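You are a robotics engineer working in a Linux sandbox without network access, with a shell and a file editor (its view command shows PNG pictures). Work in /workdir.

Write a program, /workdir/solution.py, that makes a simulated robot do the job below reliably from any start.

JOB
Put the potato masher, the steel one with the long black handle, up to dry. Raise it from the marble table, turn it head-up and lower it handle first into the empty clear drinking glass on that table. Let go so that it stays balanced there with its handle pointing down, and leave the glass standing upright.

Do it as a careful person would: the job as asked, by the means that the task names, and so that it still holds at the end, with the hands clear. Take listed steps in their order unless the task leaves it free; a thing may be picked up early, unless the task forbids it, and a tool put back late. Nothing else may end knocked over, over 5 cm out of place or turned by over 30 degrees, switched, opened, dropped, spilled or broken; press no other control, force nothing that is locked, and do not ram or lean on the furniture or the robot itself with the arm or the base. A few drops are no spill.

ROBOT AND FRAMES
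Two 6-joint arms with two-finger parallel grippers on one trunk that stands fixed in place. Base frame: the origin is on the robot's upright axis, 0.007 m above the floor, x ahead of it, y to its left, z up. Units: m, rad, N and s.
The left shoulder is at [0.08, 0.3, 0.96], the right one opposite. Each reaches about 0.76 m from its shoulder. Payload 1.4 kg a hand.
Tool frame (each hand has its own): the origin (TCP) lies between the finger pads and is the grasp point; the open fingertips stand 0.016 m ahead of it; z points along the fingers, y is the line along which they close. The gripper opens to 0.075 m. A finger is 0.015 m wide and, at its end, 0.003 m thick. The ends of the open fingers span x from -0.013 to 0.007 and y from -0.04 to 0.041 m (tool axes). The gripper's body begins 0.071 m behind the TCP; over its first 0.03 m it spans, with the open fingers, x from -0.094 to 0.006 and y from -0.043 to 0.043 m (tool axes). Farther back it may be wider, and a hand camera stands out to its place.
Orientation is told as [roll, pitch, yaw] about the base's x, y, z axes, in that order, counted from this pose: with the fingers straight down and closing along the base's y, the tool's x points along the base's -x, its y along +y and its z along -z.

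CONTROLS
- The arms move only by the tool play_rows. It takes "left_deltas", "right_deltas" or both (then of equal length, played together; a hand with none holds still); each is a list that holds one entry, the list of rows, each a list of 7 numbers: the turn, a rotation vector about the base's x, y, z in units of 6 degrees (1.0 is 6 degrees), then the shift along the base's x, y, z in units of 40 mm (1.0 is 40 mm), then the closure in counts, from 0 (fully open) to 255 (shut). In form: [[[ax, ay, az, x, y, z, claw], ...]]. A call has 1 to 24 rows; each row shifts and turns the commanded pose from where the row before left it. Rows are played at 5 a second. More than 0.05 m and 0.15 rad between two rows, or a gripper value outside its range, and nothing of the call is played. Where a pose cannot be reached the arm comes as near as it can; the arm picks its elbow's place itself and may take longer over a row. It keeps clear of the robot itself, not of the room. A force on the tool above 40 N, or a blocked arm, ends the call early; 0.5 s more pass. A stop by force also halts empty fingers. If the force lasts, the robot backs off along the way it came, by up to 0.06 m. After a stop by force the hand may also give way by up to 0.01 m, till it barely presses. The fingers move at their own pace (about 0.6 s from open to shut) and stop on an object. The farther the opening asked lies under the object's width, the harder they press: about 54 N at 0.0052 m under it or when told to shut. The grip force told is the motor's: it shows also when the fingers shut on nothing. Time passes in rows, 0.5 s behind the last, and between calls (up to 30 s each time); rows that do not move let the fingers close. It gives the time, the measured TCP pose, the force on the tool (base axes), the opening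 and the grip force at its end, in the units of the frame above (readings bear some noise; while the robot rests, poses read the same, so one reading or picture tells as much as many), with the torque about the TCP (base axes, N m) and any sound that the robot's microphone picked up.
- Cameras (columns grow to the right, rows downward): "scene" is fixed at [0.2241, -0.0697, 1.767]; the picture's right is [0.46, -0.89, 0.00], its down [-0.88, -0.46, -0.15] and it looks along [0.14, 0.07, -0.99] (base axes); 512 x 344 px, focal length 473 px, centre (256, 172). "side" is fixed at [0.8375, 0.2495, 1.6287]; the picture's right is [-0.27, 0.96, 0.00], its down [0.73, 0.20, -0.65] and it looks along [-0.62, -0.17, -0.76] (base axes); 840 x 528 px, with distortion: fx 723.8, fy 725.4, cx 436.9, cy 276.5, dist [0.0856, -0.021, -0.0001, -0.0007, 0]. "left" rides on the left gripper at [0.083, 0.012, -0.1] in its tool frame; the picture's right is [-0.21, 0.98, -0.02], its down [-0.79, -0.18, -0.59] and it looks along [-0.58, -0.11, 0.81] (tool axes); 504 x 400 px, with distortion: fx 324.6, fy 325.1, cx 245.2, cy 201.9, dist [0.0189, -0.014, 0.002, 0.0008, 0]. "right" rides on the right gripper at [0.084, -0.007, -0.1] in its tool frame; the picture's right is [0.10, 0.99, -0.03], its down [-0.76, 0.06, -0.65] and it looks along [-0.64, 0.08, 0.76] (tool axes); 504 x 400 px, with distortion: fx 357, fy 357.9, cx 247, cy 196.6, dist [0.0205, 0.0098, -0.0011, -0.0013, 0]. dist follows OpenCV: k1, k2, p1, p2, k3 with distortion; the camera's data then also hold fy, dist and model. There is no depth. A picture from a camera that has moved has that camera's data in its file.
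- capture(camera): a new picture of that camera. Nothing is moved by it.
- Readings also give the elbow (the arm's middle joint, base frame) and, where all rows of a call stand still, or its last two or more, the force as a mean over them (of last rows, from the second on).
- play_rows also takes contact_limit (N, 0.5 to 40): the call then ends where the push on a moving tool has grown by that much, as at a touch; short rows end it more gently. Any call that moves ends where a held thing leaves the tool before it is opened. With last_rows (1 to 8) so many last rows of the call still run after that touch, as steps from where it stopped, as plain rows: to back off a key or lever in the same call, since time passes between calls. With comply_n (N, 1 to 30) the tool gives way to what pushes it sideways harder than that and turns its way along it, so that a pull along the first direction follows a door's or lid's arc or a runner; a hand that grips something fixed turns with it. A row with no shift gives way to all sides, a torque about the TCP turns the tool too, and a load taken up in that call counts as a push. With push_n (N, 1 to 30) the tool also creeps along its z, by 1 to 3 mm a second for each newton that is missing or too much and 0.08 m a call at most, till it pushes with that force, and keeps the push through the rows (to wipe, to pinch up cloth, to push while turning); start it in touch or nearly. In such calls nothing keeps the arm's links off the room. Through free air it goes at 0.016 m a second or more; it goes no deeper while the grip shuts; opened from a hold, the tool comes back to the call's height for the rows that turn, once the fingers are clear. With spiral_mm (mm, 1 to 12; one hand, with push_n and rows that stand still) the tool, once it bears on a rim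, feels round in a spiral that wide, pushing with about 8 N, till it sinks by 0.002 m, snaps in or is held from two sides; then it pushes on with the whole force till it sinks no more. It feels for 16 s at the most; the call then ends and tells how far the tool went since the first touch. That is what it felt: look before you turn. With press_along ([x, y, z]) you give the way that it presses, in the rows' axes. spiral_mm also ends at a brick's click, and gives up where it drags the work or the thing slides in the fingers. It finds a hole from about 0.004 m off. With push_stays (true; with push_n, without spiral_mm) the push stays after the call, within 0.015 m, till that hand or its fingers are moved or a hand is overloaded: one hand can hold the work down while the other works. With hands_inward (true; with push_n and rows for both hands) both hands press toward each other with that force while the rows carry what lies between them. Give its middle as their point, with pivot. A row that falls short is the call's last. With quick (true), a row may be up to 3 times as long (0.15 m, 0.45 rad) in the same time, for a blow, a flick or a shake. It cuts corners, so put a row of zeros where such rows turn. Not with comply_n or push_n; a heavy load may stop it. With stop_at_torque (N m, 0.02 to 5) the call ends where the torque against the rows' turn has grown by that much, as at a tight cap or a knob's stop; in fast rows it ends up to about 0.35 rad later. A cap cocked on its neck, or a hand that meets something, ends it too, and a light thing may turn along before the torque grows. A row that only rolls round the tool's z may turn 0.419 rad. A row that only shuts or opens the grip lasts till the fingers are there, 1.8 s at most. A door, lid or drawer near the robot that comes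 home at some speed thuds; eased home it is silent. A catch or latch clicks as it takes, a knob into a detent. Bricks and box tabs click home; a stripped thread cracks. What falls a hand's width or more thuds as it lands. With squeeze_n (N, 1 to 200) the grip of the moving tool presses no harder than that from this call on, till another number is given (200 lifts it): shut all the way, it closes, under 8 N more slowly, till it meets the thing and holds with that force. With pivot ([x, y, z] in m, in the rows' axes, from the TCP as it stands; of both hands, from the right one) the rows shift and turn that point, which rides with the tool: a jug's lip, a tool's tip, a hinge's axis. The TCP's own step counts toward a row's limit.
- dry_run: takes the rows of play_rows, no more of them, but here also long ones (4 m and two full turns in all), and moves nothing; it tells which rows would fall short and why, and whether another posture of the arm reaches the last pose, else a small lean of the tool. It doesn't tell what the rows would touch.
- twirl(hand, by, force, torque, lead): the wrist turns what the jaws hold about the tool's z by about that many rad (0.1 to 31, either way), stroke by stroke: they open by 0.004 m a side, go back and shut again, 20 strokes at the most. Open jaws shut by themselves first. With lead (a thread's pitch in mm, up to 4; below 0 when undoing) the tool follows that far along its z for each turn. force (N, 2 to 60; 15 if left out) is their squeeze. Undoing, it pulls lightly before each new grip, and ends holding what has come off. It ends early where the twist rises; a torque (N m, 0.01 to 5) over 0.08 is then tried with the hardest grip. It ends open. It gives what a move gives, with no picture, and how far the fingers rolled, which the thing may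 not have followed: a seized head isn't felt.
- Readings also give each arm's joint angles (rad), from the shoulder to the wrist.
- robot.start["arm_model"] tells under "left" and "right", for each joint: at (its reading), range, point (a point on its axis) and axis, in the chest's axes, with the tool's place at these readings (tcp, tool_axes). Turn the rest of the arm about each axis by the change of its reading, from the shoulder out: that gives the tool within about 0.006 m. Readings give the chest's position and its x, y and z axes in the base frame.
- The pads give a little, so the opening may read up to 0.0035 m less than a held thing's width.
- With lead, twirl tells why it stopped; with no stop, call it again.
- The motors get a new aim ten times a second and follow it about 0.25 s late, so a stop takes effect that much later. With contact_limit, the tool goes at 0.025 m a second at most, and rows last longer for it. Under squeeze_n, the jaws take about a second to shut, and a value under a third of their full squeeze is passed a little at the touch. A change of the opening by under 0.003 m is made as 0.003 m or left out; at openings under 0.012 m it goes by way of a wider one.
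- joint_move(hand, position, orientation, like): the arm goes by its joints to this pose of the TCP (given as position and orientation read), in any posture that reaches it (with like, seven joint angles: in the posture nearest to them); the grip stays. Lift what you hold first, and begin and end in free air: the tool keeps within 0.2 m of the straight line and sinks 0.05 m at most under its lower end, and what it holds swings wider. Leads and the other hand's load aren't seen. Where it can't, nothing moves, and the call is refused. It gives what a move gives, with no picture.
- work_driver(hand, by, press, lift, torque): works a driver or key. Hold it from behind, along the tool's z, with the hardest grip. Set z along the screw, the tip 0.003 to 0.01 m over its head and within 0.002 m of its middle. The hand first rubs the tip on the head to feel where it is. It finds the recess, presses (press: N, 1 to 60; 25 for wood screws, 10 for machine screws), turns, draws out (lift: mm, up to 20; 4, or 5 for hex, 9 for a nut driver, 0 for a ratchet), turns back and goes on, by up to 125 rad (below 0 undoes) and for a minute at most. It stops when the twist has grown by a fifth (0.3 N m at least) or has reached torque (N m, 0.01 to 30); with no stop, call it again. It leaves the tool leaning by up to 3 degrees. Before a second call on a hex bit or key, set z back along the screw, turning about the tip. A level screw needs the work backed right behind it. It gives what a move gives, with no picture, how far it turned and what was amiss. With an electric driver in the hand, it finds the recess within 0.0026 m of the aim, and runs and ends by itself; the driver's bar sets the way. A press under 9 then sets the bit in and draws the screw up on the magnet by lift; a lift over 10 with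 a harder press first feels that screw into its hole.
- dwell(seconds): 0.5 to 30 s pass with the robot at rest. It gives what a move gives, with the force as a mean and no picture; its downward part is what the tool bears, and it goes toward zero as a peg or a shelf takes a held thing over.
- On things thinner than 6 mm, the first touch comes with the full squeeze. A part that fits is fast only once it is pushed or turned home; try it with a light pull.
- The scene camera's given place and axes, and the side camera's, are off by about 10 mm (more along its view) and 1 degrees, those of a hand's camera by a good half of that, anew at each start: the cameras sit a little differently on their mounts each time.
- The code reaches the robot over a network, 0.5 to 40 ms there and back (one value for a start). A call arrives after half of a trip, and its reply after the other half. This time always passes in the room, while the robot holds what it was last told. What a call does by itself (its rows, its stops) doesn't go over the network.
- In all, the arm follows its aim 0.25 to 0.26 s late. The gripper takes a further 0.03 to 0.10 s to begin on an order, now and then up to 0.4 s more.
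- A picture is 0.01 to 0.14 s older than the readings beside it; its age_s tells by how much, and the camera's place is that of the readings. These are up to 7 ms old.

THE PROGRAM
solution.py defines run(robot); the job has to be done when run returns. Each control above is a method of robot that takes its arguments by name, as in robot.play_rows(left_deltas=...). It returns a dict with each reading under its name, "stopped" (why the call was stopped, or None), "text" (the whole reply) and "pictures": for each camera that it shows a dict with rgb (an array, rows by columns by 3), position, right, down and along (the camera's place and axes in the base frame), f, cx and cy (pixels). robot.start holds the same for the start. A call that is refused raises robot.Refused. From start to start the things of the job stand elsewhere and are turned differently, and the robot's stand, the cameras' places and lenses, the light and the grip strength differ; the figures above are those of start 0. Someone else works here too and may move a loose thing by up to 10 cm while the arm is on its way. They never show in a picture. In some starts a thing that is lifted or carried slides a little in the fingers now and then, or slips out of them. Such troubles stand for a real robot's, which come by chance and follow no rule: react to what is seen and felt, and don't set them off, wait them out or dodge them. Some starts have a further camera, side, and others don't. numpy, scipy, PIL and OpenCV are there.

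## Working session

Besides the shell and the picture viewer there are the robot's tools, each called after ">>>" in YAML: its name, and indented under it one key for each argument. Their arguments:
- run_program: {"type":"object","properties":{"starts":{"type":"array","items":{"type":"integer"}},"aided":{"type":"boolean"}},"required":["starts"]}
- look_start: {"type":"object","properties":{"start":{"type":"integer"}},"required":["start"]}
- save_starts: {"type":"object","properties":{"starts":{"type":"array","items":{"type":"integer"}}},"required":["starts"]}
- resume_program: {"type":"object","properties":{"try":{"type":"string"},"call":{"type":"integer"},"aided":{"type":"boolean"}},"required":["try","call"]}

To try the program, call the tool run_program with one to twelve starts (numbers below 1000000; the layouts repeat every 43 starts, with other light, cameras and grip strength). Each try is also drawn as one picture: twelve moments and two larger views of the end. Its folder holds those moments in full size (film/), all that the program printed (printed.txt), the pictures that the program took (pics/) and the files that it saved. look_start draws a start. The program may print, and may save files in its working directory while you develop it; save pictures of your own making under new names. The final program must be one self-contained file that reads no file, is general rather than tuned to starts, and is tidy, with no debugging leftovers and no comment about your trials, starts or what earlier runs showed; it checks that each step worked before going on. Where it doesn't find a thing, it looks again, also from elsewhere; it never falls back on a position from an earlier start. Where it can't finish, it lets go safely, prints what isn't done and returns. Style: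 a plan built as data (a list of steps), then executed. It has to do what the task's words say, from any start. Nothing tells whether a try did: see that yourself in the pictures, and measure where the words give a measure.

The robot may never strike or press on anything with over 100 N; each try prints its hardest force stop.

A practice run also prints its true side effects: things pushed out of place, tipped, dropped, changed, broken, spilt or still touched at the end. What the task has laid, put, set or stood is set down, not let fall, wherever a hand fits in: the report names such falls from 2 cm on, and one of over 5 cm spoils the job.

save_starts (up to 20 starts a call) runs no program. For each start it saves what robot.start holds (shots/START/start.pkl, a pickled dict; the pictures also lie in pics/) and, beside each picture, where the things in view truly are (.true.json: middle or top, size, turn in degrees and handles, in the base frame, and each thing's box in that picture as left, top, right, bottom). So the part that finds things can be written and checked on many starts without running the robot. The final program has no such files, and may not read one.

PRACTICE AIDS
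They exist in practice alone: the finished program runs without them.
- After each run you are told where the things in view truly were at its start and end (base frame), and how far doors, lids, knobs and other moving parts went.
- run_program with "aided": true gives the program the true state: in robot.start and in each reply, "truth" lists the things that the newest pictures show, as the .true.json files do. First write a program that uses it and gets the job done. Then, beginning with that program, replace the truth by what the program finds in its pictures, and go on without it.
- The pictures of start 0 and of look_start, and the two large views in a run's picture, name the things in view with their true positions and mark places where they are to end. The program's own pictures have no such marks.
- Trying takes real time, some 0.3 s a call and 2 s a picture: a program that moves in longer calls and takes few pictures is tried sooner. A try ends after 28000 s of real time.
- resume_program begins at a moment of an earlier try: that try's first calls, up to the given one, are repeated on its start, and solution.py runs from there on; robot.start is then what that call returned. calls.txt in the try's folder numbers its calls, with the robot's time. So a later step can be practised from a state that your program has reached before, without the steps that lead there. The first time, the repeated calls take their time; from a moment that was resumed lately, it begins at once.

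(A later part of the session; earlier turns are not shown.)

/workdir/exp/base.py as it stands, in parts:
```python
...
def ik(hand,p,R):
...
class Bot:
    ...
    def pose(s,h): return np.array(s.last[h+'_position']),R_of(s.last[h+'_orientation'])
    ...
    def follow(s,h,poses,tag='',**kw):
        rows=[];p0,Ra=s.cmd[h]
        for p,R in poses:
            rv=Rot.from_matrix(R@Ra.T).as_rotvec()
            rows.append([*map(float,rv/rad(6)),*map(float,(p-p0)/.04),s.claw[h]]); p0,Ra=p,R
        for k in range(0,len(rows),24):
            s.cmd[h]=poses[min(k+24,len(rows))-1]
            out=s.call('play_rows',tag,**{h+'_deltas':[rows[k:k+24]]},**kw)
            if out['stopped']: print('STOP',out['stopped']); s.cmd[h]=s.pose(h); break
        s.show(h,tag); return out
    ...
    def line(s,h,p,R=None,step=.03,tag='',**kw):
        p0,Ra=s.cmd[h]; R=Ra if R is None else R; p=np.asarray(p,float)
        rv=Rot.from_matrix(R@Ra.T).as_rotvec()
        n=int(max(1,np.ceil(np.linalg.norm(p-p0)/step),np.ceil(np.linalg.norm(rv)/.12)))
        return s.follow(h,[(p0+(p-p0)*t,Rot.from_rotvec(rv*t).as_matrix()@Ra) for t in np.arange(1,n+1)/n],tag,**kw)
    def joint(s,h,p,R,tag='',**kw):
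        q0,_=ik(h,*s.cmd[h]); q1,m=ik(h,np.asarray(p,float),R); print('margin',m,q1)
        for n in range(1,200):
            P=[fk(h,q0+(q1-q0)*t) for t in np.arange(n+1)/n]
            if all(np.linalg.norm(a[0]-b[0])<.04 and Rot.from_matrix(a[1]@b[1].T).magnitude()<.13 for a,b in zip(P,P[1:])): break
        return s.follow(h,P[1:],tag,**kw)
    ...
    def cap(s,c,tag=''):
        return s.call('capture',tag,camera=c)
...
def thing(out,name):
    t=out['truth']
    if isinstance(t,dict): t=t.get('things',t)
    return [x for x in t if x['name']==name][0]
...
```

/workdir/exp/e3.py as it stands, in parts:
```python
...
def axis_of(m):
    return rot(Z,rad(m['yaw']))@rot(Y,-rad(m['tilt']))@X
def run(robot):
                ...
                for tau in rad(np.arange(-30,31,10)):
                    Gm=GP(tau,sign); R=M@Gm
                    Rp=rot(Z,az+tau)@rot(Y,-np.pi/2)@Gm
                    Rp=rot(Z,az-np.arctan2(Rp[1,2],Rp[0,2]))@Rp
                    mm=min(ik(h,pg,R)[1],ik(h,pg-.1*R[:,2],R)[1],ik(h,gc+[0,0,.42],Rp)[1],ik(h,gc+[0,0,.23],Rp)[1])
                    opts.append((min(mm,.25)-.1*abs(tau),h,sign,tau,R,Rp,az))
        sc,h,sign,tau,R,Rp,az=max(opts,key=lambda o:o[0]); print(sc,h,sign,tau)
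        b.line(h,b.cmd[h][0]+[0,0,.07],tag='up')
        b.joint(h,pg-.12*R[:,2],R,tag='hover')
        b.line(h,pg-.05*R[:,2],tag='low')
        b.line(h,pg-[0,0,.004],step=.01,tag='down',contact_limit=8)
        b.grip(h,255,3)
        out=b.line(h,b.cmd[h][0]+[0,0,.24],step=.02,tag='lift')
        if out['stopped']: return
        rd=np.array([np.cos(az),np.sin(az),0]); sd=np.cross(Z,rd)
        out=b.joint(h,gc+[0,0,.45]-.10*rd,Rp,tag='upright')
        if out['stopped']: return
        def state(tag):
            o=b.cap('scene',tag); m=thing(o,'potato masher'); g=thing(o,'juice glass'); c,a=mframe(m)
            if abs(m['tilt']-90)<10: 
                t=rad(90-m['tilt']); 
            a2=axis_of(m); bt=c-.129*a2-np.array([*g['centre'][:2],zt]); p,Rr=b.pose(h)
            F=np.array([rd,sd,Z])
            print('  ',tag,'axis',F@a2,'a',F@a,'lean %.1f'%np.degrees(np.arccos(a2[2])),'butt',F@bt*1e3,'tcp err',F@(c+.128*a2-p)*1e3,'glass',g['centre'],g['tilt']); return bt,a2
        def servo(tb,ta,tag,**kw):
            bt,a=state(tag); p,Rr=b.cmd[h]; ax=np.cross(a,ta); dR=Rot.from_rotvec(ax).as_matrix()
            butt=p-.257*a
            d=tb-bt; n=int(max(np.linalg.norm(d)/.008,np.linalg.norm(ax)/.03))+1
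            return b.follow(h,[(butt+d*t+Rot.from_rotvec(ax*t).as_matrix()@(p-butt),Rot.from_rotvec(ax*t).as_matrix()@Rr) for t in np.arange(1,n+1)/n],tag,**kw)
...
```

>>> run_program:
  starts: [0,15,5,23]
  aided: true

```text
start 0: the program ran to its end; ended at 35 s after 30 calls; force stops 0; side effects: potato masher is still touched; picture: runs/005_start0/film.png
truly, at the start (base frame, m): potato masher middle [0.409, 0.219, 0.765], turned -93.0 degrees; juice glass middle [0.416, -0.058, 0.805], turned -179.0 degrees; ladle middle [0.398, 0.489, 0.796], turned -162.0 degrees; paper napkin middle [0.111, 0.6, 0.753], its own corners [[0.097, 0.712, 0.754], [-0.001, 0.586, 0.753], [0.125, 0.488, 0.753], [0.223, 0.614, 0.753]], 100% lying open
truly, at the end (base frame, m): potato masher middle [0.406, -0.03, 0.878], turned 116.0 degrees; juice glass middle [0.417, -0.058, 0.805], turned -179.0 degrees
3 0.9998] a [-0.0215  0.0214  0.9995] lean 1.0 butt [  1.3625  -4.0764 134.0196] tcp err [ 4.8764 -7.7898 -2.6195] glass [0.416, -0.058, 0.805] 0
in left t 21.3 p [ 0.4176 -0.0505  1.0739] err [ -1.0505  -1.4318 -38.2754] [1.6846 1.1082 0.1208] F [-0.6, -1.3, 2.1] w 0.0025 53.6 []
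   in axis [0.0342 0.0068 0.9994] a [-0.0428 -0.0001  0.9991] lean 2.0 butt [-2.9987 -2.2817 62.0786] tcp err [ 9.9908 -6.9686 -1.978 ] glass [0.416, -0.058, 0.805] 0
in left t 22.8 p [ 0.4139 -0.0457  1.0374] err [ -1.0485  -1.1288 -37.8534] [1.6223 1.1911 0.099 ] F [-1.3, 1.6, 1.9] w 0.0025 54.2 []
   lean axis [0.0687 0.0123 0.9976] a [-0.0854 -0.0002  0.9963] lean 4.0 butt [-9.5665 -0.8823 26.3142] tcp err [18.2822 -4.9037 -1.7118] glass [0.416, -0.058, 0.805] 0
lean left t 23.9 p [ 0.4075 -0.0411  1.0316] err [ -0.1464  -0.6418 -37.9652] [1.75   1.6033 0.1218] F [-0.5, -0.2, 1.3] w 0.0025 54.3 []
   touch axis [0.1203 0.0194 0.9925] a [-0.1273 -0.0428  0.9909] lean 7.0 butt [-15.5206  -2.5028  21.9615] tcp err [33.3774 -3.406  -1.5541] glass [0.416, -0.058, 0.805] 0
touch left t 25.0 p [ 0.403  -0.0376  1.0227] err [  7.9105  -6.2649 -26.8193] [4.0498 5.0826 0.1509] F [0.1, -0.5, 0.4] w 0.0025 53.8 []
   down axis [0.1723 0.0216 0.9848] a [-0.169  -0.0005  0.9856] lean 10.0 butt [-22.931   -3.5013  15.9598] tcp err [45.6855 -2.3958 -0.6446] glass [0.417, -0.058, 0.805] 0
grip left t 26.2 p [ 0.4017 -0.0368  1.0294] err [  6.6105  -5.4649 -20.1193] [ 3.0322  3.6676 -0.0453] F [-1.3, 0.3, 1.3] w 0.075 0.1 []
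   open axis [ 0.3306 -0.0876  0.9397] a [-0.3418  0.0844  0.936 ] lean 20.0 butt [-63.1808  20.4347   6.7797] tcp err [ 47.6076  -6.1769 -28.1193] glass [0.417, -0.058, 0.805] 0
back left t 28.8 p [ 0.3969 -0.0322  1.0246] err [ 28.6829 -28.2162 -13.5271] [3.48   4.274  0.0565] F [1.0, -2.5, -3.5] w 0.075 0.1 []
   back axis [ 0.3675 -0.1326  0.9205] a [-0.3772  0.1245  0.9177] lean 23.0 butt [-72.1989  30.4722   7.2549] tcp err [ 54.7262  -7.5479 -27.7754] glass [0.417, -0.058, 0.805] 0
back left t 29.7 p [ 0.3922 -0.0274  1.0269] err [ 77.7278 -78.1187  11.5572] [3.599  4.2342 0.1187] F [2.3, -2.3, -2.9] w 0.075 0.1 []
   back axis [ 0.3849 -0.1313  0.9135] a [-0.3772  0.1245  0.9177] lean 24.0 butt [-77.2688  28.8867   7.1526] tcp err [ 60.8475  -8.8598 -31.9662] glass [0.417, -0.058, 0.805] 0
   end axis [ 0.3849 -0.1313  0.9135] a [-0.3772  0.1245  0.9177] lean 24.0 butt [-77.2688  28.8867   7.1526] tcp err [ 60.8475  -8.8598 -31.8662] glass [0.417, -0.058, 0.805] 0

start 15: the program ran to its end; ended at 38 s after 30 calls; force stops 0; side effects: potato masher is still touched; picture: runs/005_start15/film.png
truly, at the start (base frame, m): potato masher middle [0.482, 0.162, 0.771], turned -157.0 degrees; juice glass middle [0.499, -0.031, 0.812], turned -31.0 degrees; ladle middle [0.46, 0.466, 0.803], turned 177.0 degrees; paper napkin middle [0.139, 0.537, 0.76], its own corners [[0.129, 0.65, 0.76], [0.026, 0.528, 0.76], [0.149, 0.425, 0.759], [0.252, 0.547, 0.759]], 100% lying open; wiping cloth middle [0.309, 0.663, 0.76], its own corners [[0.283, 0.786, 0.762], [0.186, 0.674, 0.76], [0.335, 0.546, 0.76], [0.431, 0.658, 0.76]], 100% lying open
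truly, at the end (base frame, m): potato masher middle [0.475, -0.007, 0.882], turned 136.0 degrees; juice glass middle [0.499, -0.031, 0.812], turned -30.0 degrees
 w 0.0026 53.2 []
   in axis [ 0. -0.  1.] a [ 0.0182 -0.0242  0.9995] lean 0.0 butt [  3.7959   1.6097 132.    ] tcp err [ 19.728    4.7303 -10.8   ] glass [0.499, -0.031, 0.812] 0
in left t 23.2 p [ 0.4789 -0.0228  1.0877] err [ -0.4434   1.2095 -37.6313] [1.9636 1.5445 0.0019] F [1.0, 0.5, 2.2] w 0.0026 53.2 []
   in axis [ 0. -0.  1.] a [0. 0. 1.] lean 0.0 butt [-1.4005  0.1964 61.    ] tcp err [ 19.5854   5.7499 -10.7   ] glass [0.499, -0.031, 0.812] 0
in left t 24.8 p [ 0.4808 -0.0241  1.0525] err [  0.4566   0.9095 -36.8313] [1.8489 1.4877 0.0063] F [-0.1, 0.6, 3.3] w 0.0026 53.2 []
   lean axis [-0. -0.  1.] a [ 0.0182 -0.0242  0.9995] lean 0.0 butt [ 1.4005 -0.1964 26.    ] tcp err [ 20.0867   5.2512 -10.5   ] glass [0.499, -0.031, 0.812] 0
lean left t 26.7 p [0.4406 0.0045 1.0431] err [  3.6148  -3.4279 -34.6966] [2.274  2.6121 0.0088] F [0.3, 0.0, 2.2] w 0.0026 52.5 []
   touch axis [0.1905 0.01   0.9816] a [-0.173  -0.0183  0.9847] lean 11.0 butt [-47.3685  -5.953   25.3701] tcp err [69.6044  3.4401 -6.4517] glass [0.499, -0.031, 0.812] 0
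touch left t 27.5 p [0.4406 0.0046 1.043 ] err [ 43.3391 -37.5924  -9.0885] [15.214  20.5864  0.1016] F [0.5, -1.5, 0.9] w 0.0026 53.1 []
   down axis [0.1905 0.01   0.9816] a [-0.2195 -0.0128  0.9755] lean 11.0 butt [-47.3685  -5.953   25.3701] tcp err [69.6646  3.3602 -6.3517] glass [0.499, -0.031, 0.812] 0
grip left t 28.8 p [0.4392 0.0051 1.048 ] err [ 41.9391 -37.0924  -4.0885] [14.4663 19.5736 -0.0145] F [1.2, -1.8, 0.5] w 0.075 0.0 []
   open axis [ 0.4378 -0.0228  0.8988] a [-0.4472 -0.0011  0.8944] lean 26.0 butt [-90.8838   7.0564   8.0556] tcp err [ 90.3083   7.7661 -49.9544] glass [0.498, -0.031, 0.812] 1
back left t 31.3 p [0.4369 0.0066 1.0454] err [ 64.7213 -54.5397  18.0477] [14.7041 19.8959  0.0251] F [2.0, -2.5, -1.2] w 0.075 0.0 []
   back axis [ 0.436  -0.0457  0.8988] a [-0.4543  0.0418  0.8899] lean 26.0 butt [-89.2518   9.8115   7.0556] tcp err [ 95.0171   5.43   -48.3544] glass [0.499, -0.031, 0.812] 0
back left t 32.3 p [0.4336 0.0102 1.0429] err [111.5857 -88.8345  65.0201] [14.8709 20.1284  0.0694] F [3.9, -2.3, -2.8] w 0.075 0.1 []
   back axis [ 0.4506 -0.0552  0.891 ] a [-0.4559  0.0639  0.8877] lean 27.0 butt [-91.7423  11.8357   8.0602] tcp err [101.0912   4.1246 -46.8512] glass [0.499, -0.031, 0.812] 0
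   end axis [ 0.4506 -0.0552  0.891 ] a [-0.4559  0.0639  0.8877] lean 27.0 butt [-91.7423  11.8357   8.0602] tcp err [101.1514   4.0447 -46.7512] glass [0.499, -0.031, 0.812] 0

start 5: the program ran to its end; ended at 42 s after 35 calls; force stops 0; side effects: none; picture: runs/005_start5/film.png
truly, at the start (base frame, m): potato masher middle [0.468, -0.026, 0.762], turned -107.0 degrees; juice glass middle [0.582, -0.201, 0.803], turned 80.0 degrees; ladle middle [0.556, 0.302, 0.794], turned -159.0 degrees; paper napkin middle [0.177, 0.532, 0.75], its own corners [[0.174, 0.645, 0.751], [0.064, 0.529, 0.75], [0.181, 0.419, 0.75], [0.29, 0.536, 0.75]], 100% lying open; wiping cloth middle [0.354, 0.648, 0.751], its own corners [[0.335, 0.772, 0.753], [0.232, 0.666, 0.751], [0.373, 0.529, 0.751], [0.476, 0.636, 0.751]], 100% lying open
truly, at the end (base frame, m): potato masher middle [0.526, 0.011, 0.762], turned -109.0 degrees; juice glass middle [0.582, -0.201, 0.803], turned 80.0 degrees; ladle middle [0.556, 0.302, 0.794], turned -159.0 degrees; paper napkin middle [0.177, 0.532, 0.75], its own corners [[0.174, 0.645, 0.751], [0.064, 0.529, 0.75], [0.181, 0.419, 0.75], [0.29, 0.536, 0.75]], 100% lying open; wiping cloth middle [0.354, 0.648, 0.751], its own corners [[0.335, 0.772, 0.753], [0.232, 0.666, 0.751], [0.373, 0.529, 0.751], [0.476, 0.636, 0.751]], 100% lying open
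7 -764.7619] [134.8845 -49.0276  -2.3091] F [-3.1, 1.3, -4.1] w 0.0 39.5 []
   in axis [-0.4948 -0.8662  0.0698] a [-0.4947 -0.867   0.059 ] lean 86.0 butt [ 48.3178 330.459    3.0014] tcp err [  23.7715  253.9872 -611.8712] glass [0.582, -0.201, 0.803] 0
in right t 27.1 p [ 0.5097 -0.3714  1.3953] err [-202.8768  682.2192 -981.4492] [-148.9362   56.7747    0.6306] F [0.5, -0.4, 1.5] w 0.0 39.5 []
   lean axis [-0.4948 -0.8662  0.0698] a [-0.4947 -0.867   0.059 ] lean 86.0 butt [ 48.3178 330.459    3.0014] tcp err [  23.929   261.7946 -624.3712] glass [0.582, -0.201, 0.803] 0
lean right t 28.5 p [ 0.5097 -0.3714  1.3953] err [ -297.0587   903.2725 -1202.3162] [-99.7199  26.534   -2.7914] F [-0.3, 0.7, 2.1] w 0.0 39.2 []
   touch axis [-0.4948 -0.8662  0.0698] a [-0.4947 -0.867   0.059 ] lean 86.0 butt [ 48.3178 330.459    3.0014] tcp err [  23.929   261.7946 -624.3712] glass [0.582, -0.201, 0.803] 0
STOP stopped in row 2 (right hand): the force on the tool changed by as much as was asked; the commanded pose now lies on the row's line, as far along as the tool got
touch right t 29.6 p [ 0.5115 -0.3722  1.391 ] err [0. 0. 0.] [0. 0. 0.] F [-1.1, -0.5, -1.3] w 0.0 39.5 []
   down axis [-0.4948 -0.8662  0.0698] a [-0.4947 -0.867   0.059 ] lean 86.0 butt [ 48.3178 330.459    3.0014] tcp err [  22.3096  262.916  -620.0712] glass [0.582, -0.201, 0.803] 0
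grip right t 30.8 p [ 0.5085 -0.373   1.3947] err [-3.  -0.8  3.7] [-0.1942 -0.518  -0.0816] F [-0.9, 0.5, -0.4] w 0.0751 0.0 []
   open axis [-0.4948 -0.8662  0.0698] a [-0.4947 -0.867   0.059 ] lean 86.0 butt [ 48.3178 330.459    3.0014] tcp err [  25.1537  262.8855 -623.6712] glass [0.582, -0.201, 0.803] 0
back right t 34.4 p [ 0.4764 -0.3774  1.3999] err [ 3.3998 -2.4628 -1.6011] [ 0.431   0.1883 -0.3313] F [2.5, 0.9, 5.1] w 0.0751 0.1 []
   back axis [-0.4948 -0.8662  0.0698] a [-0.4947 -0.867   0.059 ] lean 86.0 butt [ 48.3178 330.459    3.0014] tcp err [  57.7638  261.4846 -628.9712] glass [0.582, -0.201, 0.803] 0
back right t 36.4 p [ 0.4285 -0.3778  1.4135] err [32.4994  2.6116 -9.0033] [ 1.0525 -0.0231 -0.8281] F [-2.6, 0.0, -5.1] w 0.0751 0.0 []
   back axis [-0.4948 -0.8662  0.0698] a [-0.4947 -0.867   0.059 ] lean 86.0 butt [ 48.3178 330.459    3.0014] tcp err [ 104.8995  252.9522 -642.5712] glass [0.582, -0.201, 0.803] 0
   end axis [-0.4948 -0.8662  0.0698] a [-0.4947 -0.867   0.059 ] lean 86.0 butt [ 48.3178 330.459    3.0014] tcp err [ 105.2501  253.1911 -642.9712] glass [0.582, -0.201, 0.803] 0

start 23: the program ran to its end; ended at 38 s after 30 calls; force stops 0; side effects: potato masher is still touched; picture: runs/005_start23/film.png
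truly, at the start (base frame, m): potato masher middle [0.525, 0.142, 0.78], turned -85.0 degrees; juice glass middle [0.47, -0.136, 0.821], turned -155.0 degrees; ladle middle [0.763, 0.381, 0.812], turned 159.0 degrees
truly, at the end (base frame, m): potato masher middle [0.466, -0.12, 0.894], turned 125.0 degrees; juice glass middle [0.483, -0.143, 0.821], turned -161.0 degrees
.9991] lean 2.0 butt [ -2.2655  -1.5592 129.0786] tcp err [ 21.3068   9.2835 -20.878 ] glass [0.47, -0.136, 0.821] 0
in left t 22.8 p [ 0.4488 -0.1277  1.1067] err [  0.6659   0.2928 -63.6431] [1.3731 1.4628 0.2939] F [0.2, 0.1, 1.7] w 0.0024 55.9 []
   in axis [0.0517 0.008  0.9986] a [-0.0629  0.0188  0.9978] lean 3.0 butt [-5.9441 -1.7133 62.1768] tcp err [ 27.9189  10.0934 -19.8754] glass [0.47, -0.136, 0.821] 0
in left t 24.6 p [ 0.4519 -0.1316  1.0673] err [  0.8193   0.0141 -66.2185] [1.8145 1.9768 0.2225] F [-1.4, 1.3, 1.7] w 0.0024 55.9 []
   lean axis [0.0865 0.0103 0.9962] a [-0.1058 -0.0246  0.9941] lean 5.0 butt [-6.1089 -4.7053 22.4909] tcp err [ 36.6215  10.3753 -20.7871] glass [0.475, -0.138, 0.821] 0
lean left t 26.6 p [ 0.4273 -0.107   1.0661] err [ 30.1104 -35.8191 -54.1593] [10.8934 10.4955 -0.1821] F [-0.3, -1.6, 0.8] w 0.0024 55.6 []
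   touch axis [0.2245 0.0148 0.9744] a [-0.2753 -0.0297  0.9609] lean 13.0 butt [-41.4609  -9.3618  30.3063] tcp err [ 79.9252   9.6164 -17.3806] glass [0.482, -0.143, 0.821] 0
touch left t 27.4 p [ 0.4273 -0.107   1.0662] err [ 78.849  -96.0589 -19.7406] [31.8284 31.2719 -0.3832] F [-0.1, -1.6, 0.8] w 0.0024 55.6 []
   down axis [0.2245 0.0148 0.9744] a [-0.2753 -0.0297  0.9609] lean 13.0 butt [-41.4609  -9.3618  30.3063] tcp err [ 79.9252   9.6164 -17.4806] glass [0.482, -0.143, 0.821] 0
grip left t 28.6 p [ 0.4257 -0.1051  1.0732] err [ 77.249  -94.1589 -12.7406] [30.2853 30.1586 -0.3338] F [-0.9, 1.1, 1.3] w 0.075 0.0 []
   open axis [ 0.3876 -0.0492  0.9205] a [-0.373   0.0541  0.9263] lean 23.0 butt [-76.9467   8.3537   7.2549] tcp err [ 89.534   11.4782 -61.4754] glass [0.483, -0.143, 0.821] 0
back left t 31.1 p [ 0.4254 -0.1042  1.0752] err [  88.6165 -106.0946   25.3026] [30.0513 29.8229 -0.4089] F [1.3, -0.9, 0.2] w 0.075 0.1 []
   back axis [ 0.3867 -0.056   0.9205] a [-0.4097  0.0518  0.9108] lean 23.0 butt [-77.5568   9.9104   7.2549] tcp err [ 89.5491  10.9003 -63.3754] glass [0.483, -0.143, 0.821] 0
back left t 31.9 p [ 0.4247 -0.1032  1.0742] err [ 111.2516 -130.766    96.389 ] [30.0513 29.8229 -0.4089] F [-0.3, -1.3, -0.3] w 0.075 0.1 []
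   back axis [ 0.4025 -0.0583  0.9135] a [-0.3986  0.0504  0.9157] lean 24.0 butt [-80.3286  10.8914   8.1526] tcp err [ 92.0562  11.1167 -63.2662] glass [0.483, -0.143, 0.821] 0
   end axis [ 0.4025 -0.0583  0.9135] a [-0.3986  0.0504  0.9157] lean 24.0 butt [-80.3286  10.8914   8.1526] tcp err [ 92.0562  11.1167 -63.2662] glass [0.483, -0.143, 0.821] 0
```

```bash
cd /workdir; head -16 runs/005_start23/printed.txt | cut -c1-200; python3 - <<'E'
import pickle,sys
sys.path.insert(0,'exp')
from base import *
for s in (23,15):
  log=pickle.load(open(f'runs/005_start{s}/log.pkl','rb'))
  for n,k,o in log[1:]:
    if not n.startswith('play'): continue
    extra=[l for l in o['text'].split('\n') if not l.startswith(('clock','left_','right_','chest','left joints allow'))]
    q,m=ik('left',*k['cmd']['left'])
    print(n,q,round(float(m),2),o['left_joint angles'],extra)
E
```

```text
mode (18, 180, 0.012)
0.19764012244017012 left -1 0.5235987755982988
up left t 1.2 p [0.3975 0.299  0.9494] err [-1.   0.  -6.3] [ 0.0096  0.8021 -0.    ] F [-0.7, -0.6, -2.3] w 0.075 0.1 []
margin 0.7396578714446284 [-0.64    0.6531  1.3243  0.7176  0.2914 -0.6794]
hover left t 3.5 p [0.4732 0.0191 0.8975] err [-2.507   2.1015  1.9086] [-0.0232  0.4125 -0.3   ] F [-5.0, 5.3, -1.2] w 0.075 0.0 []
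low left t 4.7 p [0.5076 0.0169 0.8385] err [-3.3424  1.0637  3.3827] [0.2729 0.0462 0.1867] F [-6.7, 4.4, 0.2] w 0.075 0.0 []
down left t 7.4 p [0.5342 0.0151 0.7927] err [-1.9105  0.0938  4.7785] [ 0.1961 -0.1371  0.0725] F [-1.6, -0.3, 1.7] w 0.075 0.0 []
grip left t 9.1 p [0.5379 0.0126 0.793 ] err [ 1.7895 -2.4062  5.0785] [-0.7164 -0.7782  0.1262] F [0.2, -0.9, 0.0] w 0.0024 56.0 []
lift left t 11.9 p [0.5336 0.0154 0.9712] err [ -2.5105   0.3938 -56.7215] [-0.4166 -0.043  -0.0414] F [-1.9, 0.9, -1.0] w 0.0024 55.8 []
margin 0.4882036732051036 [-0.6845 -0.0416  1.8754 -0.2631 -0.1316 -1.5708]
upright left t 15.1 p [ 0.4059 -0.0628  1.1453] err [  4.4052   0.3506 -72.7   ] [2.1898 1.9206 0.5371] F [4.5, -2.8, -0.5] w 0.0024 56.3 []
   over axis [ 0.1151 -0.0783  0.9903] a [ 0.0877 -0.0824  0.9927] lean 8.0 butt [-117.3557   31.004   101.2554] tcp err [  9.4506   7.4299 -21.5457] glass [0.47, -0.136, 0.821] 0
over left t 19.1 p [ 0.4532 -0.1313  1.2008] err [ -0.5263   3.3708 -68.4457] [ 1.622   1.0323 -0.0943] F [-4.0, 4.6, -2.8] w 0.0024 55.7 []
   over axis [0.0167 0.005  0.9998] a [-0.0201 -0.0214  0.9996] lean 1.0 butt [ -2.1123  -2.0628 155.0196] tcp err [ 17.1152   8.2496 -20.8195] glass [0.47, -0.136, 0.821] 0
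over left t 20.4 p [ 0.4533 -0.1314  1.1748] err [  0.5081   1.1539 -64.4652] [1.5289 1.1947 0.2683] F [-0.6, 0.8, 1.0] w 0.0024 55.8 []
   in axis [0.0342 0.0071 0.9994] a [-0.0415 -0.0013  0.9991] lean 2.0 butt [ -2.2655  -1.5592 129.0786] tcp err [ 21.3068   9.2835 -20.878 ] glass [0.47, -0.136, 0.821] 0
play_rows:up [-0.0079  0.422   1.4071  1.3035  0.009   0.0041] 0.23 [0.009, 0.433, 0.0, 1.417, 1.297, 1.58, -0.003] []
play_rows:hover [-0.64    0.6531  1.3243  0.7176  0.2914 -0.6794] 0.74 [0.637, 0.642, 0.0, 1.332, 0.726, 1.854, 0.674] []
play_rows:low [-0.599   0.8343  1.259   0.591   0.2735 -0.641 ] 0.66 [0.602, 0.819, 0.0, 1.271, 0.599, 1.85, 0.644] []
play_rows:down [-0.5726  0.9932  1.1594  0.5252  0.2618 -0.6165] 0.54 [0.576, 0.979, 0.0, 1.168, 0.532, 1.84, 0.62] []
play_rows:grip [-0.5726  0.9932  1.1594  0.5252  0.2618 -0.6165] 0.54 [0.574, 0.981, 0.0, 1.166, 0.513, 1.831, 0.621] []
play_rows:lift [-0.5726  0.9904  0.2441  1.4434  0.2618 -0.6165] -0.32 [0.572, 1.052, 0.0, 0.3, 1.321, 1.826, 0.618] ["left hand out of reach, approached as far as the arm can: row 11 (row 11: the arm can't take that pose from this posture; short by 0.019 m and 0.0 rad)"]
play_rows:upright [-0.6845 -0.0416  1.8754 -0.2631 -0.1316 -1.5708] 0.49 [0.681, 0.002, 0.0, 2.075, -0.457, 1.445, 1.564] []
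play_rows:over [-0.7399  0.3012  1.4061 -0.2516 -0.0712 -1.6577] 0.4 [0.733, 0.291, 0.0, 1.656, -0.459, 1.491, 1.649] []
play_rows:over [-0.7375  0.2902  1.5544 -0.4058 -0.0741 -1.6543] 0.4 [0.737, 0.314, 0.0, 1.751, -0.592, 1.497, 1.649] []
play_rows:in [-0.7366  0.3241  1.82   -0.7397 -0.0756 -1.6501] 0.41 [0.737, 0.408, 0.0, 1.944, -0.911, 1.499, 1.648] []
play_rows:in [-0.738   0.4238  1.8899 -0.9611 -0.075  -1.646 ] 0.41 [0.738, 0.538, 0.0, 1.977, -1.115, 1.499, 1.644] []
play_rows:lean [-0.7201  0.5515  2.199  -1.7897 -0.0785 -1.6739] -0.25 [0.733, 0.588, 0.0, 2.119, -1.48, 1.492, 1.651] ['left hand out of reach, approached as far as the arm can: row 7 (row 7: joint 4 at its end (1 is at the shoulder); short by 0.004 m and 0.017 rad)']
play_rows:touch [-0.697   0.9822  2.0571 -2.5943 -0.0588 -1.714 ] -1.06 [0.733, 0.588, 0.0, 2.119, -1.48, 1.492, 1.651] ['left hand out of reach, approached as far as the arm can: row 1 (row 1: joint 4 at its end (1 is at the shoulder); short by 0.004 m and 0.035 rad)']
play_rows:grip [-0.697   0.9822  2.0571 -2.5943 -0.0588 -1.714 ] -1.06 [0.733, 0.588, 0.0, 2.119, -1.513, 1.496, 1.656] []
play_rows:back [-0.6901  1.0998  2.0748 -2.7301 -0.0618 -1.7202] -1.19 [0.731, 0.588, 0.0, 2.119, -1.52, 1.492, 1.656] ['left hand out of reach, approached as far as the arm can: row 2 (row 2: joint 4 at its end (1 is at the shoulder); short by 0.007 m and 0.0 rad)']
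play_rows:back [-0.6739  1.3687  2.0358 -2.9609 -0.0688 -1.7349] -1.42 [0.731, 0.588, 0.0, 2.124, -1.525, 1.492, 1.656] ['left hand out of reach, approached as far as the arm can: row 1 (row 1: joint 4 at its end (1 is at the shoulder); short by 0.005 m and 0.0 rad)']
play_rows:up [-0.0023  0.4217  1.411   1.3049 -0.005   0.0047] 0.23 [0.003, 0.429, 0.0, 1.433, 1.293, 1.566, -0.005] []
play_rows:hover [-0.5751  0.557   1.4201  1.2036 -0.0578  0.5954] 0.33 [0.576, 0.545, 0.0, 1.419, 1.204, 1.518, -0.588] []
play_rows:low [-0.5851  0.6258  1.5991  0.9553 -0.0582  0.5854] 0.58 [0.581, 0.607, 0.0, 1.602, 0.955, 1.517, -0.586] []
play_rows:down [-0.5924  0.7187  1.6808  0.7802 -0.0585  0.5781] 0.76 [0.59, 0.702, 0.0, 1.686, 0.778, 1.517, -0.583] []
play_rows:grip [-0.5924  0.7187  1.6808  0.7802 -0.0585  0.5781] 0.76 [0.592, 0.71, 0.0, 1.684, 0.78, 1.52, -0.576] []
play_rows:lift [-0.5924  0.5744  0.9262  1.6791 -0.0585  0.5781] -0.14 [0.59, 0.539, 0.0, 1.126, 1.529, 1.506, -0.583] ['left hand out of reach, approached as far as the arm can: row 11 (row 11: joint 4 at its end (1 is at the shoulder); short by 0.008 m and 0.0 rad)']
play_rows:upright [-0.4921 -0.2258  2.0697 -0.2731 -0.1539 -1.5708] 0.49 [0.497, -0.199, 0.0, 2.169, -0.347, 1.422, 1.56] []
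play_rows:over [-0.5285  0.0763  1.8062 -0.367  -0.1162 -1.6202] 0.44 [0.527, 0.084, 0.0, 1.927, -0.442, 1.454, 1.607] []
play_rows:over [-0.5405  0.1056  1.8807 -0.4842 -0.1034 -1.6321] 0.43 [0.536, 0.127, 0.0, 1.967, -0.55, 1.463, 1.616] []
play_rows:in [-0.5438  0.1785  2.0982 -0.7746 -0.1002 -1.6319] 0.43 [0.541, 0.227, 0.0, 2.162, -0.843, 1.468, 1.616] []
play_rows:in [-0.5447  0.257   2.1655 -0.9203 -0.0992 -1.6318] 0.43 [0.541, 0.321, 0.0, 2.211, -0.988, 1.468, 1.616] []
play_rows:lean [-0.5289  0.2999  2.4422 -1.4493 -0.1108 -1.657 ] 0.09 [0.531, 0.382, 0.0, 2.452, -1.482, 1.459, 1.644] ['left hand out of reach, approached as far as the arm can: row 7 (row 7: joint 4 at its end (1 is at the shoulder); short by 0.004 m and 0.017 rad)']
play_rows:touch [-0.5071  0.7613  2.4695 -2.3315 -0.1098 -1.7015] -0.8 [0.531, 0.387, 0.0, 2.452, -1.491, 1.461, 1.644] ['left hand out of reach, approached as far as the arm can: row 1 (row 1: joint 4 at its end (1 is at the shoulder); short by 0.004 m and 0.017 rad)']
play_rows:grip [-0.5071  0.7613  2.4695 -2.3315 -0.1098 -1.7015] -0.8 [0.532, 0.387, 0.0, 2.452, -1.513, 1.461, 1.646] []
play_rows:back [-0.4907  0.8771  2.56   -2.539  -0.1226 -1.7118] -1.0 [0.531, 0.386, 0.0, 2.468, -1.518, 1.459, 1.646] ['left hand out of reach, approached as far as the arm can: row 2 (row 2: joint 4 at its end (1 is at the shoulder); short by 0.006 m and 0.0 rad)']
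play_rows:back [-0.443   1.2297  2.6544 -2.9902 -0.1599 -1.7419] -1.45 [0.527, 0.377, 0.0, 2.489, -1.527, 1.457, 1.646] ['left hand out of reach, approached as far as the arm can: row 2 (row 2: joint 4 at its end (1 is at the shoulder); short by 0.01 m and 0.017 rad)']
```

```bash
cd /workdir; python3 - <<'E'
s=open('exp/base.py').read()
s=s.replace("            if out['stopped']: print","            if 'out of reach' in out['text']: print('SHORT',[l for l in out['text'].split('\\n') if 'reach' in l]); s.cmd[h]=s.pose(h); break\n            if out['stopped']: print")
open('exp/base.py','w').write(s)
s=open('exp/e3.py').read()
s=s.replace("a2=axis_of(m);","a2=axis_of(m); a2[:2]*=np.sign(a2[:2]@a[:2]+1e-9); a2=a2 if a2[2]<.99 else a;")
s=s.replace("""        out=b.line(h,b.cmd[h][0]+[0,0,.24],step=.02,tag='lift')
        if out['stopped']: return
""","""        out=b.line(h,b.cmd[h][0]+[0,0,.13],step=.02,tag='lift')
        if out['stopped'] or b.last[h+'_width']<.001: return
""")
s=s.replace("gc+[0,0,.45]-.10*rd,Rp","gc+[0,0,.45]-.10*rd,Rp")
s=s.replace("print('  ',tag,'axis',F@a2,'a',F@a,","print('  ',tag,'axis',F@a2,")
s=s.replace("            bt,a=state(tag);","            assert b.last[h+'_width']>.001\n            bt,a=state(tag);")
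s=s.replace("        b.joint(h,pg-.12*R[:,2],R,tag='hover')\n","        b.joint(h,pg-.12*R[:,2],R,tag='hover')\n        assert thing(b.cap(h),'potato masher')['centre']==m['centre']\n")
s=s[:s.index('MODES={')]+"MODES={409:(0,0,0),482:(14,0,.0),468:(6,0,-.012),525:(20,0,.012),453:(20,90,.012),435:(14,90,.0),439:(20,0,.012),515:(20,0,.012),360:(6,0,-.012)}\n"
open('exp/e3.py','w').write(s)
E
cat exp/base.py exp/e3.py > solution.py
```

```text
(no output)
```

>>> run_program:
  starts: [0,15,5,23]
  aided: true

```text
start 0: the program ran to its end; ended at 37 s after 31 calls; force stops 0; side effects: none; picture: runs/006_start0/film.png
truly, at the start (base frame, m): potato masher middle [0.409, 0.219, 0.765], turned -93.0 degrees; juice glass middle [0.416, -0.058, 0.805], turned -179.0 degrees; ladle middle [0.398, 0.489, 0.796], turned -162.0 degrees; paper napkin middle [0.111, 0.6, 0.753], its own corners [[0.097, 0.712, 0.754], [-0.001, 0.586, 0.753], [0.125, 0.488, 0.753], [0.223, 0.614, 0.753]], 100% lying open
truly, at the end (base frame, m): potato masher middle [0.418, -0.091, 0.876], turned -87.0 degrees; juice glass middle [0.416, -0.057, 0.805], turned -180.0 degrees
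 left t 17.9 p [ 0.4137 -0.0474  1.1463] err [ 1.0852  0.0848 -9.0518] [1.7055 1.254  0.154 ] F [-0.5, 0.5, 1.5] w 0.0025 53.7 []
   in axis [-0.0622 -0.0209  0.9978] lean 3.8 butt [ 10.147    1.9984 135.2781] tcp err [ 3.2999 -9.2232 -1.5759] glass [0.416, -0.058, 0.805] 0
in left t 20.5 p [ 0.4192 -0.0506  1.0729] err [ 0.0829 -1.364  -7.7277] [ 1.6097  1.1647 -0.0136] F [-2.1, 0.3, 1.4] w 0.0025 53.9 []
   in axis [0.0214 0.0215 0.9995] lean 1.7 butt [-1.333  -5.5951 61.0592] tcp err [ 7.1467 -7.5623 -1.9587] glass [0.416, -0.058, 0.805] 0
in left t 22.0 p [ 0.4156 -0.0475  1.0368] err [-0.6413 -1.264  -7.8865] [1.3263 1.8883 0.0096] F [-3.2, 1.0, 2.3] w 0.0025 54.4 []
   lean axis [0. 0. 1.] lean 0.0 butt [-1.4063 -2.8324 25.    ] tcp err [ 6.3212 -9.9525 -1.8   ] glass [0.416, -0.058, 0.805] 0
lean left t 22.7 p [ 0.4188 -0.0459  1.0297] err [-0.4413 -0.664  -9.9865] [1.4461 2.1728 0.1085] F [-0.8, -0.4, 0.1] w 0.0025 53.9 []
   touch axis [-0.0215  0.0214  0.9995] lean 1.7 butt [ 1.3524 -1.3449 18.0592] tcp err [ 2.4383 -6.3734 -1.7587] glass [0.416, -0.058, 0.805] 0
STOP stopped in row 3 (left hand): the force on the tool changed by as much as was asked; the commanded pose now lies on the row's line, as far along as the tool got
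touch left t 24.0 p [ 0.4195 -0.0486  1.0191] err [0. 0. 0.] [0. 0. 0.] F [1.2, -0.8, -2.9] w 0.0025 53.6 []
   down axis [-0.0214 -0.0215  0.9995] lean 1.7 butt [3.4523 6.3081 7.0592] tcp err [ 2.1609 -8.3216 -2.1587] glass [0.416, -0.058, 0.805] 0
grip left t 25.1 p [ 0.4195 -0.0486  1.0183] err [ 0.   0.  -0.8] [ 0.0818  0.2427 -0.0078] F [0.7, 0.3, -1.3] w 0.075 0.0 []
   open axis [ 0.3382 -0.3028  0.891 ] lean 27.0 butt [-17.4035  15.8043   8.0602] tcp err [ 73.0806 -70.3577 -28.2512] glass [0.416, -0.057, 0.805] 0
back left t 28.8 p [ 0.3919 -0.0224  1.0175] err [ 0.5853 -2.1827 -1.7118] [0.2442 0.5664 0.0945] F [1.1, -2.3, 1.1] w 0.075 0.0 []
   back axis [ 0.3382 -0.3028  0.891 ] lean 27.0 butt [-18.1126  16.5094   8.0602] tcp err [110.3404 -68.6269 -27.4512] glass [0.416, -0.057, 0.805] 0
back left t 31.5 p [0.3353 0.0345 1.0223] err [ 0.3558 -2.0481  2.8646] [-0.1224 -0.2831  0.0092] F [4.4, -2.6, -2.7] w 0.075 0.0 []
   back axis [ 0.3382 -0.3028  0.891 ] lean 27.0 butt [-18.1126  16.5094   8.0602] tcp err [190.5973 -68.6143 -32.2512] glass [0.416, -0.057, 0.805] 0
   end axis [ 0.3382 -0.3028  0.891 ] lean 27.0 butt [-18.1126  16.5094   8.0602] tcp err [190.5268 -68.6852 -32.2512] glass [0.416, -0.057, 0.805] 0

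start 15: the program ran to its end; ended at 41 s after 31 calls; force stops 0; side effects: none; picture: runs/006_start15/film.png
truly, at the start (base frame, m): potato masher middle [0.482, 0.162, 0.771], turned -157.0 degrees; juice glass middle [0.499, -0.031, 0.812], turned -31.0 degrees; ladle middle [0.46, 0.466, 0.803], turned 177.0 degrees; paper napkin middle [0.139, 0.537, 0.76], its own corners [[0.129, 0.65, 0.76], [0.026, 0.528, 0.76], [0.149, 0.425, 0.759], [0.252, 0.547, 0.759]], 100% lying open; wiping cloth middle [0.309, 0.663, 0.76], its own corners [[0.283, 0.786, 0.762], [0.186, 0.674, 0.76], [0.335, 0.546, 0.76], [0.431, 0.658, 0.76]], 100% lying open
truly, at the end (base frame, m): potato masher middle [0.524, -0.052, 0.883], turned -39.0 degrees; juice glass middle [0.498, -0.031, 0.812], turned -29.0 degrees
323  1.1615] err [ 2.3228  0.9398 -8.0844] [ 1.1077  1.9306 -0.3109] F [0.2, -0.4, 2.2] w 0.0026 53.1 []
   in axis [-0.0182  0.0242  0.9995] lean 1.7 butt [  8.1508  -2.5051 134.0592] tcp err [  6.195    7.3974 -11.5587] glass [0.499, -0.031, 0.812] 0
in left t 22.7 p [ 0.4889 -0.0332  1.0887] err [ 1.6228  0.9156 -6.9431] [ 0.948   1.7427 -0.0073] F [0.7, -0.5, 3.2] w 0.0026 52.8 []
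   in axis [-0.0059 -0.0424  0.9991] lean 2.5 butt [ 0.5707  4.0692 62.1183] tcp err [  5.7824   1.0094 -10.8174] glass [0.499, -0.031, 0.812] 0
in left t 24.4 p [ 0.4925 -0.0299  1.0508] err [ 0.3499 -0.6572 -7.9605] [ 1.4842  1.2713 -0.1493] F [-2.0, 0.5, 0.0] w 0.0026 53.1 []
   lean axis [0. 0. 1.] lean 0.0 butt [-0.1964 -1.4005 24.    ] tcp err [  5.6559   1.6344 -10.8   ] glass [0.499, -0.031, 0.812] 0
lean left t 26.7 p [ 0.5406 -0.0618  1.0387] err [-1.7112  3.5096 -8.5765] [0.8983 1.4574 0.1222] F [-6.0, 3.7, -1.3] w 0.0026 53.0 []
   touch axis [0.241  0.0212 0.9703] lean 14.0 butt [-5.6956  0.1361 18.8319] tcp err [  4.4812   5.1202 -11.5021] glass [0.499, -0.031, 0.812] 0
STOP stopped in row 2 (left hand): the force on the tool changed by as much as was asked; the commanded pose now lies on the row's line, as far along as the tool got
touch left t 27.8 p [ 0.5423 -0.0631  1.0272] err [0. 0. 0.] [0. 0. 0.] F [3.6, -2.8, -0.4] w 0.0026 53.2 []
   down axis [0.2585 0.0136 0.9659] lean 15.0 butt [-7.9486  1.1081  7.3956] tcp err [  4.5767   4.1704 -12.5615] glass [0.499, -0.031, 0.812] 0
grip left t 29.0 p [ 0.5423 -0.0632  1.0271] err [ 0.  -0.1 -0.1] [ 0.     -0.     -0.0573] F [1.4, -0.7, -1.1] w 0.075 0.0 []
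   open axis [ 0.4381 -0.0152  0.8988] lean 26.0 butt [-23.113    0.843    8.0556] tcp err [ 34.7231  -4.0172 -29.0544] glass [0.498, -0.031, 0.812] 0
back left t 32.7 p [ 0.5117 -0.0413  1.035 ] err [ 0.5457 -1.5338 -1.4455] [ 0.2089  0.4839 -0.0356] F [5.0, -2.6, -0.1] w 0.075 0.1 []
   back axis [ 0.4381 -0.0152  0.8988] lean 26.0 butt [-23.113    0.843    8.0556] tcp err [ 72.3408  -3.0814 -36.9544] glass [0.498, -0.031, 0.812] 0
back left t 35.2 p [0.4508 0.0043 1.0615] err [ 1.9372 -2.6013  6.5636] [-0.6091 -0.5467 -0.0589] F [2.3, -2.5, -1.1] w 0.075 0.1 []
   back axis [ 0.4381 -0.0152  0.8988] lean 26.0 butt [-23.113    0.843    8.0556] tcp err [148.4204  -2.8277 -63.4544] glass [0.498, -0.031, 0.812] 0
   end axis [ 0.4381 -0.0152  0.8988] lean 26.0 butt [-23.113    0.843    8.0556] tcp err [148.4204  -2.8277 -63.4544] glass [0.498, -0.031, 0.812] 0

start 5: the program ran to its end; ended at 39 s after 31 calls; force stops 0; side effects: none; picture: runs/006_start5/film.png
truly, at the start (base frame, m): potato masher middle [0.468, -0.026, 0.762], turned -107.0 degrees; juice glass middle [0.582, -0.201, 0.803], turned 80.0 degrees; ladle middle [0.556, 0.302, 0.794], turned -159.0 degrees; paper napkin middle [0.177, 0.532, 0.75], its own corners [[0.174, 0.645, 0.751], [0.064, 0.529, 0.75], [0.181, 0.419, 0.75], [0.29, 0.536, 0.75]], 100% lying open; wiping cloth middle [0.354, 0.648, 0.751], its own corners [[0.335, 0.772, 0.753], [0.232, 0.666, 0.751], [0.373, 0.529, 0.751], [0.476, 0.636, 0.751]], 100% lying open
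truly, at the end (base frame, m): potato masher middle [0.614, -0.197, 0.874], turned 7.0 degrees; juice glass middle [0.582, -0.201, 0.803], turned 80.0 degrees; ladle middle [0.556, 0.302, 0.794], turned -159.0 degrees; paper napkin middle [0.177, 0.532, 0.75], its own corners [[0.174, 0.645, 0.751], [0.064, 0.529, 0.75], [0.181, 0.419, 0.75], [0.29, 0.536, 0.75]], 100% lying open; wiping cloth middle [0.354, 0.648, 0.751], its own corners [[0.335, 0.772, 0.753], [0.232, 0.666, 0.751], [0.373, 0.529, 0.751], [0.476, 0.636, 0.751]], 100% lying open
0.2081  1.1366] err [-1.5785  0.4062 -7.5174] [-0.5146  1.7795 -0.2249] F [-0.7, 1.3, 1.1] w 0.0026 50.5 []
   in axis [-0.0354 -0.0241  0.9991] lean 2.5 butt [  8.6811   3.3465 136.1183] tcp err [-5.2799  5.3014  6.2826] glass [0.582, -0.201, 0.803] 0
in right t 21.9 p [ 0.588  -0.2067  1.0604] err [-1.7513 -1.0666 -7.8348] [0.2423 1.7844 0.1675] F [-0.5, 0.1, 1.0] w 0.0026 51.7 []
   in axis [0. 0. 1.] lean 0.0 butt [-0.1863 -0.9825 59.    ] tcp err [-5.0192  5.7357  5.6   ] glass [0.582, -0.201, 0.803] 0
in right t 23.4 p [ 0.5993 -0.2041  1.022 ] err [ -2.2412  -1.7026 -12.2348] [0.1129 2.1675 0.0539] F [-1.6, -0.7, 0.2] w 0.0026 51.3 []
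   lean axis [ 0.0289 -0.0055  0.9996] lean 1.7 butt [ 7.454   0.622  21.0558] tcp err [-1.5422  5.4834  5.9447] glass [0.582, -0.201, 0.803] 0
lean right t 24.6 p [ 0.62   -0.1987  1.0215] err [ -4.9432  -1.5395 -10.3842] [ 0.1278  1.6013 -0.0029] F [-7.1, -0.3, 0.1] w 0.0026 50.7 []
   touch axis [0.0631 0.0179 0.9978] lean 3.8 butt [15.5705 -0.6995 21.2781] tcp err [-5.9663  8.721   6.2241] glass [0.582, -0.201, 0.803] 0
STOP stopped in row 3 (right hand): the force on the tool changed by as much as was asked; the commanded pose now lies on the row's line, as far along as the tool got
touch right t 26.3 p [ 0.6285 -0.1987  1.0075] err [0. 0. 0.] [0. 0. 0.] F [1.9, 0.6, -0.3] w 0.0026 51.4 []
   down axis [0.1238 0.0071 0.9923] lean 7.1 butt [11.492  -1.0385  7.9952] tcp err [-1.8299  7.0127  5.5125] glass [0.583, -0.201, 0.803] 0
grip right t 27.5 p [ 0.6286 -0.199   1.0074] err [ 0.1 -0.3 -0.1] [ 0.      0.     -0.1146] F [1.9, 0.7, -0.2] w 0.0751 0.0 []
   open axis [ 0.4374 -0.0286  0.8988] lean 26.0 butt [-24.2446   1.6549   8.0556] tcp err [ 42.0204   1.0264 -18.3544] glass [0.582, -0.201, 0.803] 0
back right t 31.1 p [ 0.5903 -0.2074  1.0057] err [ 0.7715 -1.3509 -7.0167] [-0.303   0.9924  0.0655] F [4.3, 0.9, -1.8] w 0.0751 0.1 []
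   back axis [ 0.4374 -0.0286  0.8988] lean 26.0 butt [-24.2446   1.6549   8.0556] tcp err [ 81.2149   2.1427 -16.6544] glass [0.582, -0.201, 0.803] 0
back right t 33.9 p [ 0.5141 -0.221   1.0201] err [ 2.5144 -0.2527 -3.0502] [-0.2993  0.3518  0.0601] F [4.6, 0.6, -1.5] w 0.0751 0.1 []
   back axis [ 0.4374 -0.0286  0.8988] lean 26.0 butt [-24.2446   1.6549   8.0556] tcp err [158.6145   1.3059 -31.0544] glass [0.582, -0.201, 0.803] 0
   end axis [ 0.4374 -0.0286  0.8988] lean 26.0 butt [-24.2446   1.6549   8.0556] tcp err [158.6145   1.3059 -30.9544] glass [0.582, -0.201, 0.803] 0

start 23: the program ran to its end; ended at 41 s after 31 calls; force stops 0; side effects: none; picture: runs/006_start23/film.png
truly, at the start (base frame, m): potato masher middle [0.525, 0.142, 0.78], turned -85.0 degrees; juice glass middle [0.47, -0.136, 0.821], turned -155.0 degrees; ladle middle [0.763, 0.381, 0.812], turned 159.0 degrees
truly, at the end (base frame, m): potato masher middle [0.491, -0.158, 0.892], turned -45.0 degrees; juice glass middle [0.469, -0.135, 0.821], turned -156.0 degrees
8 -0.1329  1.179 ] err [ 0.3052 -0.779  -8.4444] [ 1.6885  1.2242 -0.2114] F [0.8, 0.1, -0.2] w 0.0024 55.2 []
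   in axis [-0.0214  0.0201  0.9996] lean 1.7 butt [  5.6333  -3.9247 133.0558] tcp err [ 10.0601   7.2867 -21.0553] glass [0.47, -0.136, 0.821] 0
in left t 21.6 p [ 0.4576 -0.133   1.1082] err [ 0.1052 -0.117  -6.2997] [1.3065 1.5874 0.0533] F [0.3, 0.8, 1.9] w 0.0024 56.2 []
   in axis [0.0207 0.0221 0.9995] lean 1.7 butt [-4.0902 -2.8899 62.0592] tcp err [ 11.9225   9.7591 -21.2587] glass [0.47, -0.136, 0.821] 0
in left t 23.2 p [ 0.4475 -0.1254  1.07  ] err [ 1.1016 -0.259  -7.5584] [1.282  1.2596 0.1445] F [0.6, 0.5, 1.0] w 0.0024 56.1 []
   lean axis [-0.0207 -0.0221  0.9995] lean 1.7 butt [-7.2616  3.9559 24.0592] tcp err [ 10.5415   7.4146 -21.0587] glass [0.47, -0.136, 0.821] 0
lean left t 26.6 p [ 0.5053 -0.1841  1.051 ] err [-1.4825  2.9435 -7.8479] [0.9732 0.8029 0.0568] F [-4.6, 4.2, -4.6] w 0.0024 56.6 []
   touch axis [ 0.2924 -0.0012  0.9563] lean 17.0 butt [-15.0554  -0.5607  16.6367] tcp err [  0.8605   6.3601 -20.593 ] glass [0.47, -0.136, 0.821] 0
STOP stopped in row 1 (left hand): the force on the tool changed by as much as was asked; the commanded pose now lies on the row's line, as far along as the tool got
touch left t 27.6 p [ 0.5055 -0.1849  1.0469] err [0. 0. 0.] [0. 0. 0.] F [2.1, -1.4, -0.3] w 0.0024 55.8 []
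   down axis [ 0.3089 -0.0067  0.9511] lean 18.0 butt [-16.5086   0.8725  14.3137] tcp err [  1.5339   6.7483 -20.1648] glass [0.469, -0.135, 0.821] 0
grip left t 28.8 p [ 0.5055 -0.1849  1.0467] err [ 0.   0.  -0.2] [ 0.0001 -0.0809 -0.0531] F [1.2, -1.1, 0.1] w 0.075 0.0 []
   open axis [0.4382 0.0135 0.8988] lean 26.0 butt [-24.6967  -1.4664   8.0556] tcp err [ 26.5553   9.5884 -39.6544] glass [0.469, -0.135, 0.821] 0
back left t 32.5 p [ 0.4799 -0.1586  1.053 ] err [ 0.9641 -1.4105 -5.146 ] [0.3228 0.243  0.1424] F [4.0, -4.5, 1.0] w 0.075 0.1 []
   back axis [0.4382 0.0135 0.8988] lean 26.0 butt [-24.6967  -1.4664   8.0556] tcp err [ 63.252   10.221  -45.9544] glass [0.469, -0.135, 0.821] 0
back left t 35.1 p [ 0.4263 -0.1043  1.0771] err [ 0.4924 -2.5316 -3.538 ] [0.1197 0.3643 0.2605] F [3.6, -3.6, 0.8] w 0.075 0.0 []
   back axis [0.4382 0.0135 0.8988] lean 26.0 butt [-24.6967  -1.4664   8.0556] tcp err [139.528   12.0699 -70.0544] glass [0.469, -0.135, 0.821] 0
   end axis [0.4382 0.0135 0.8988] lean 26.0 butt [-24.6967  -1.4664   8.0556] tcp err [139.528   12.0699 -70.0544] glass [0.469, -0.135, 0.821] 0
```

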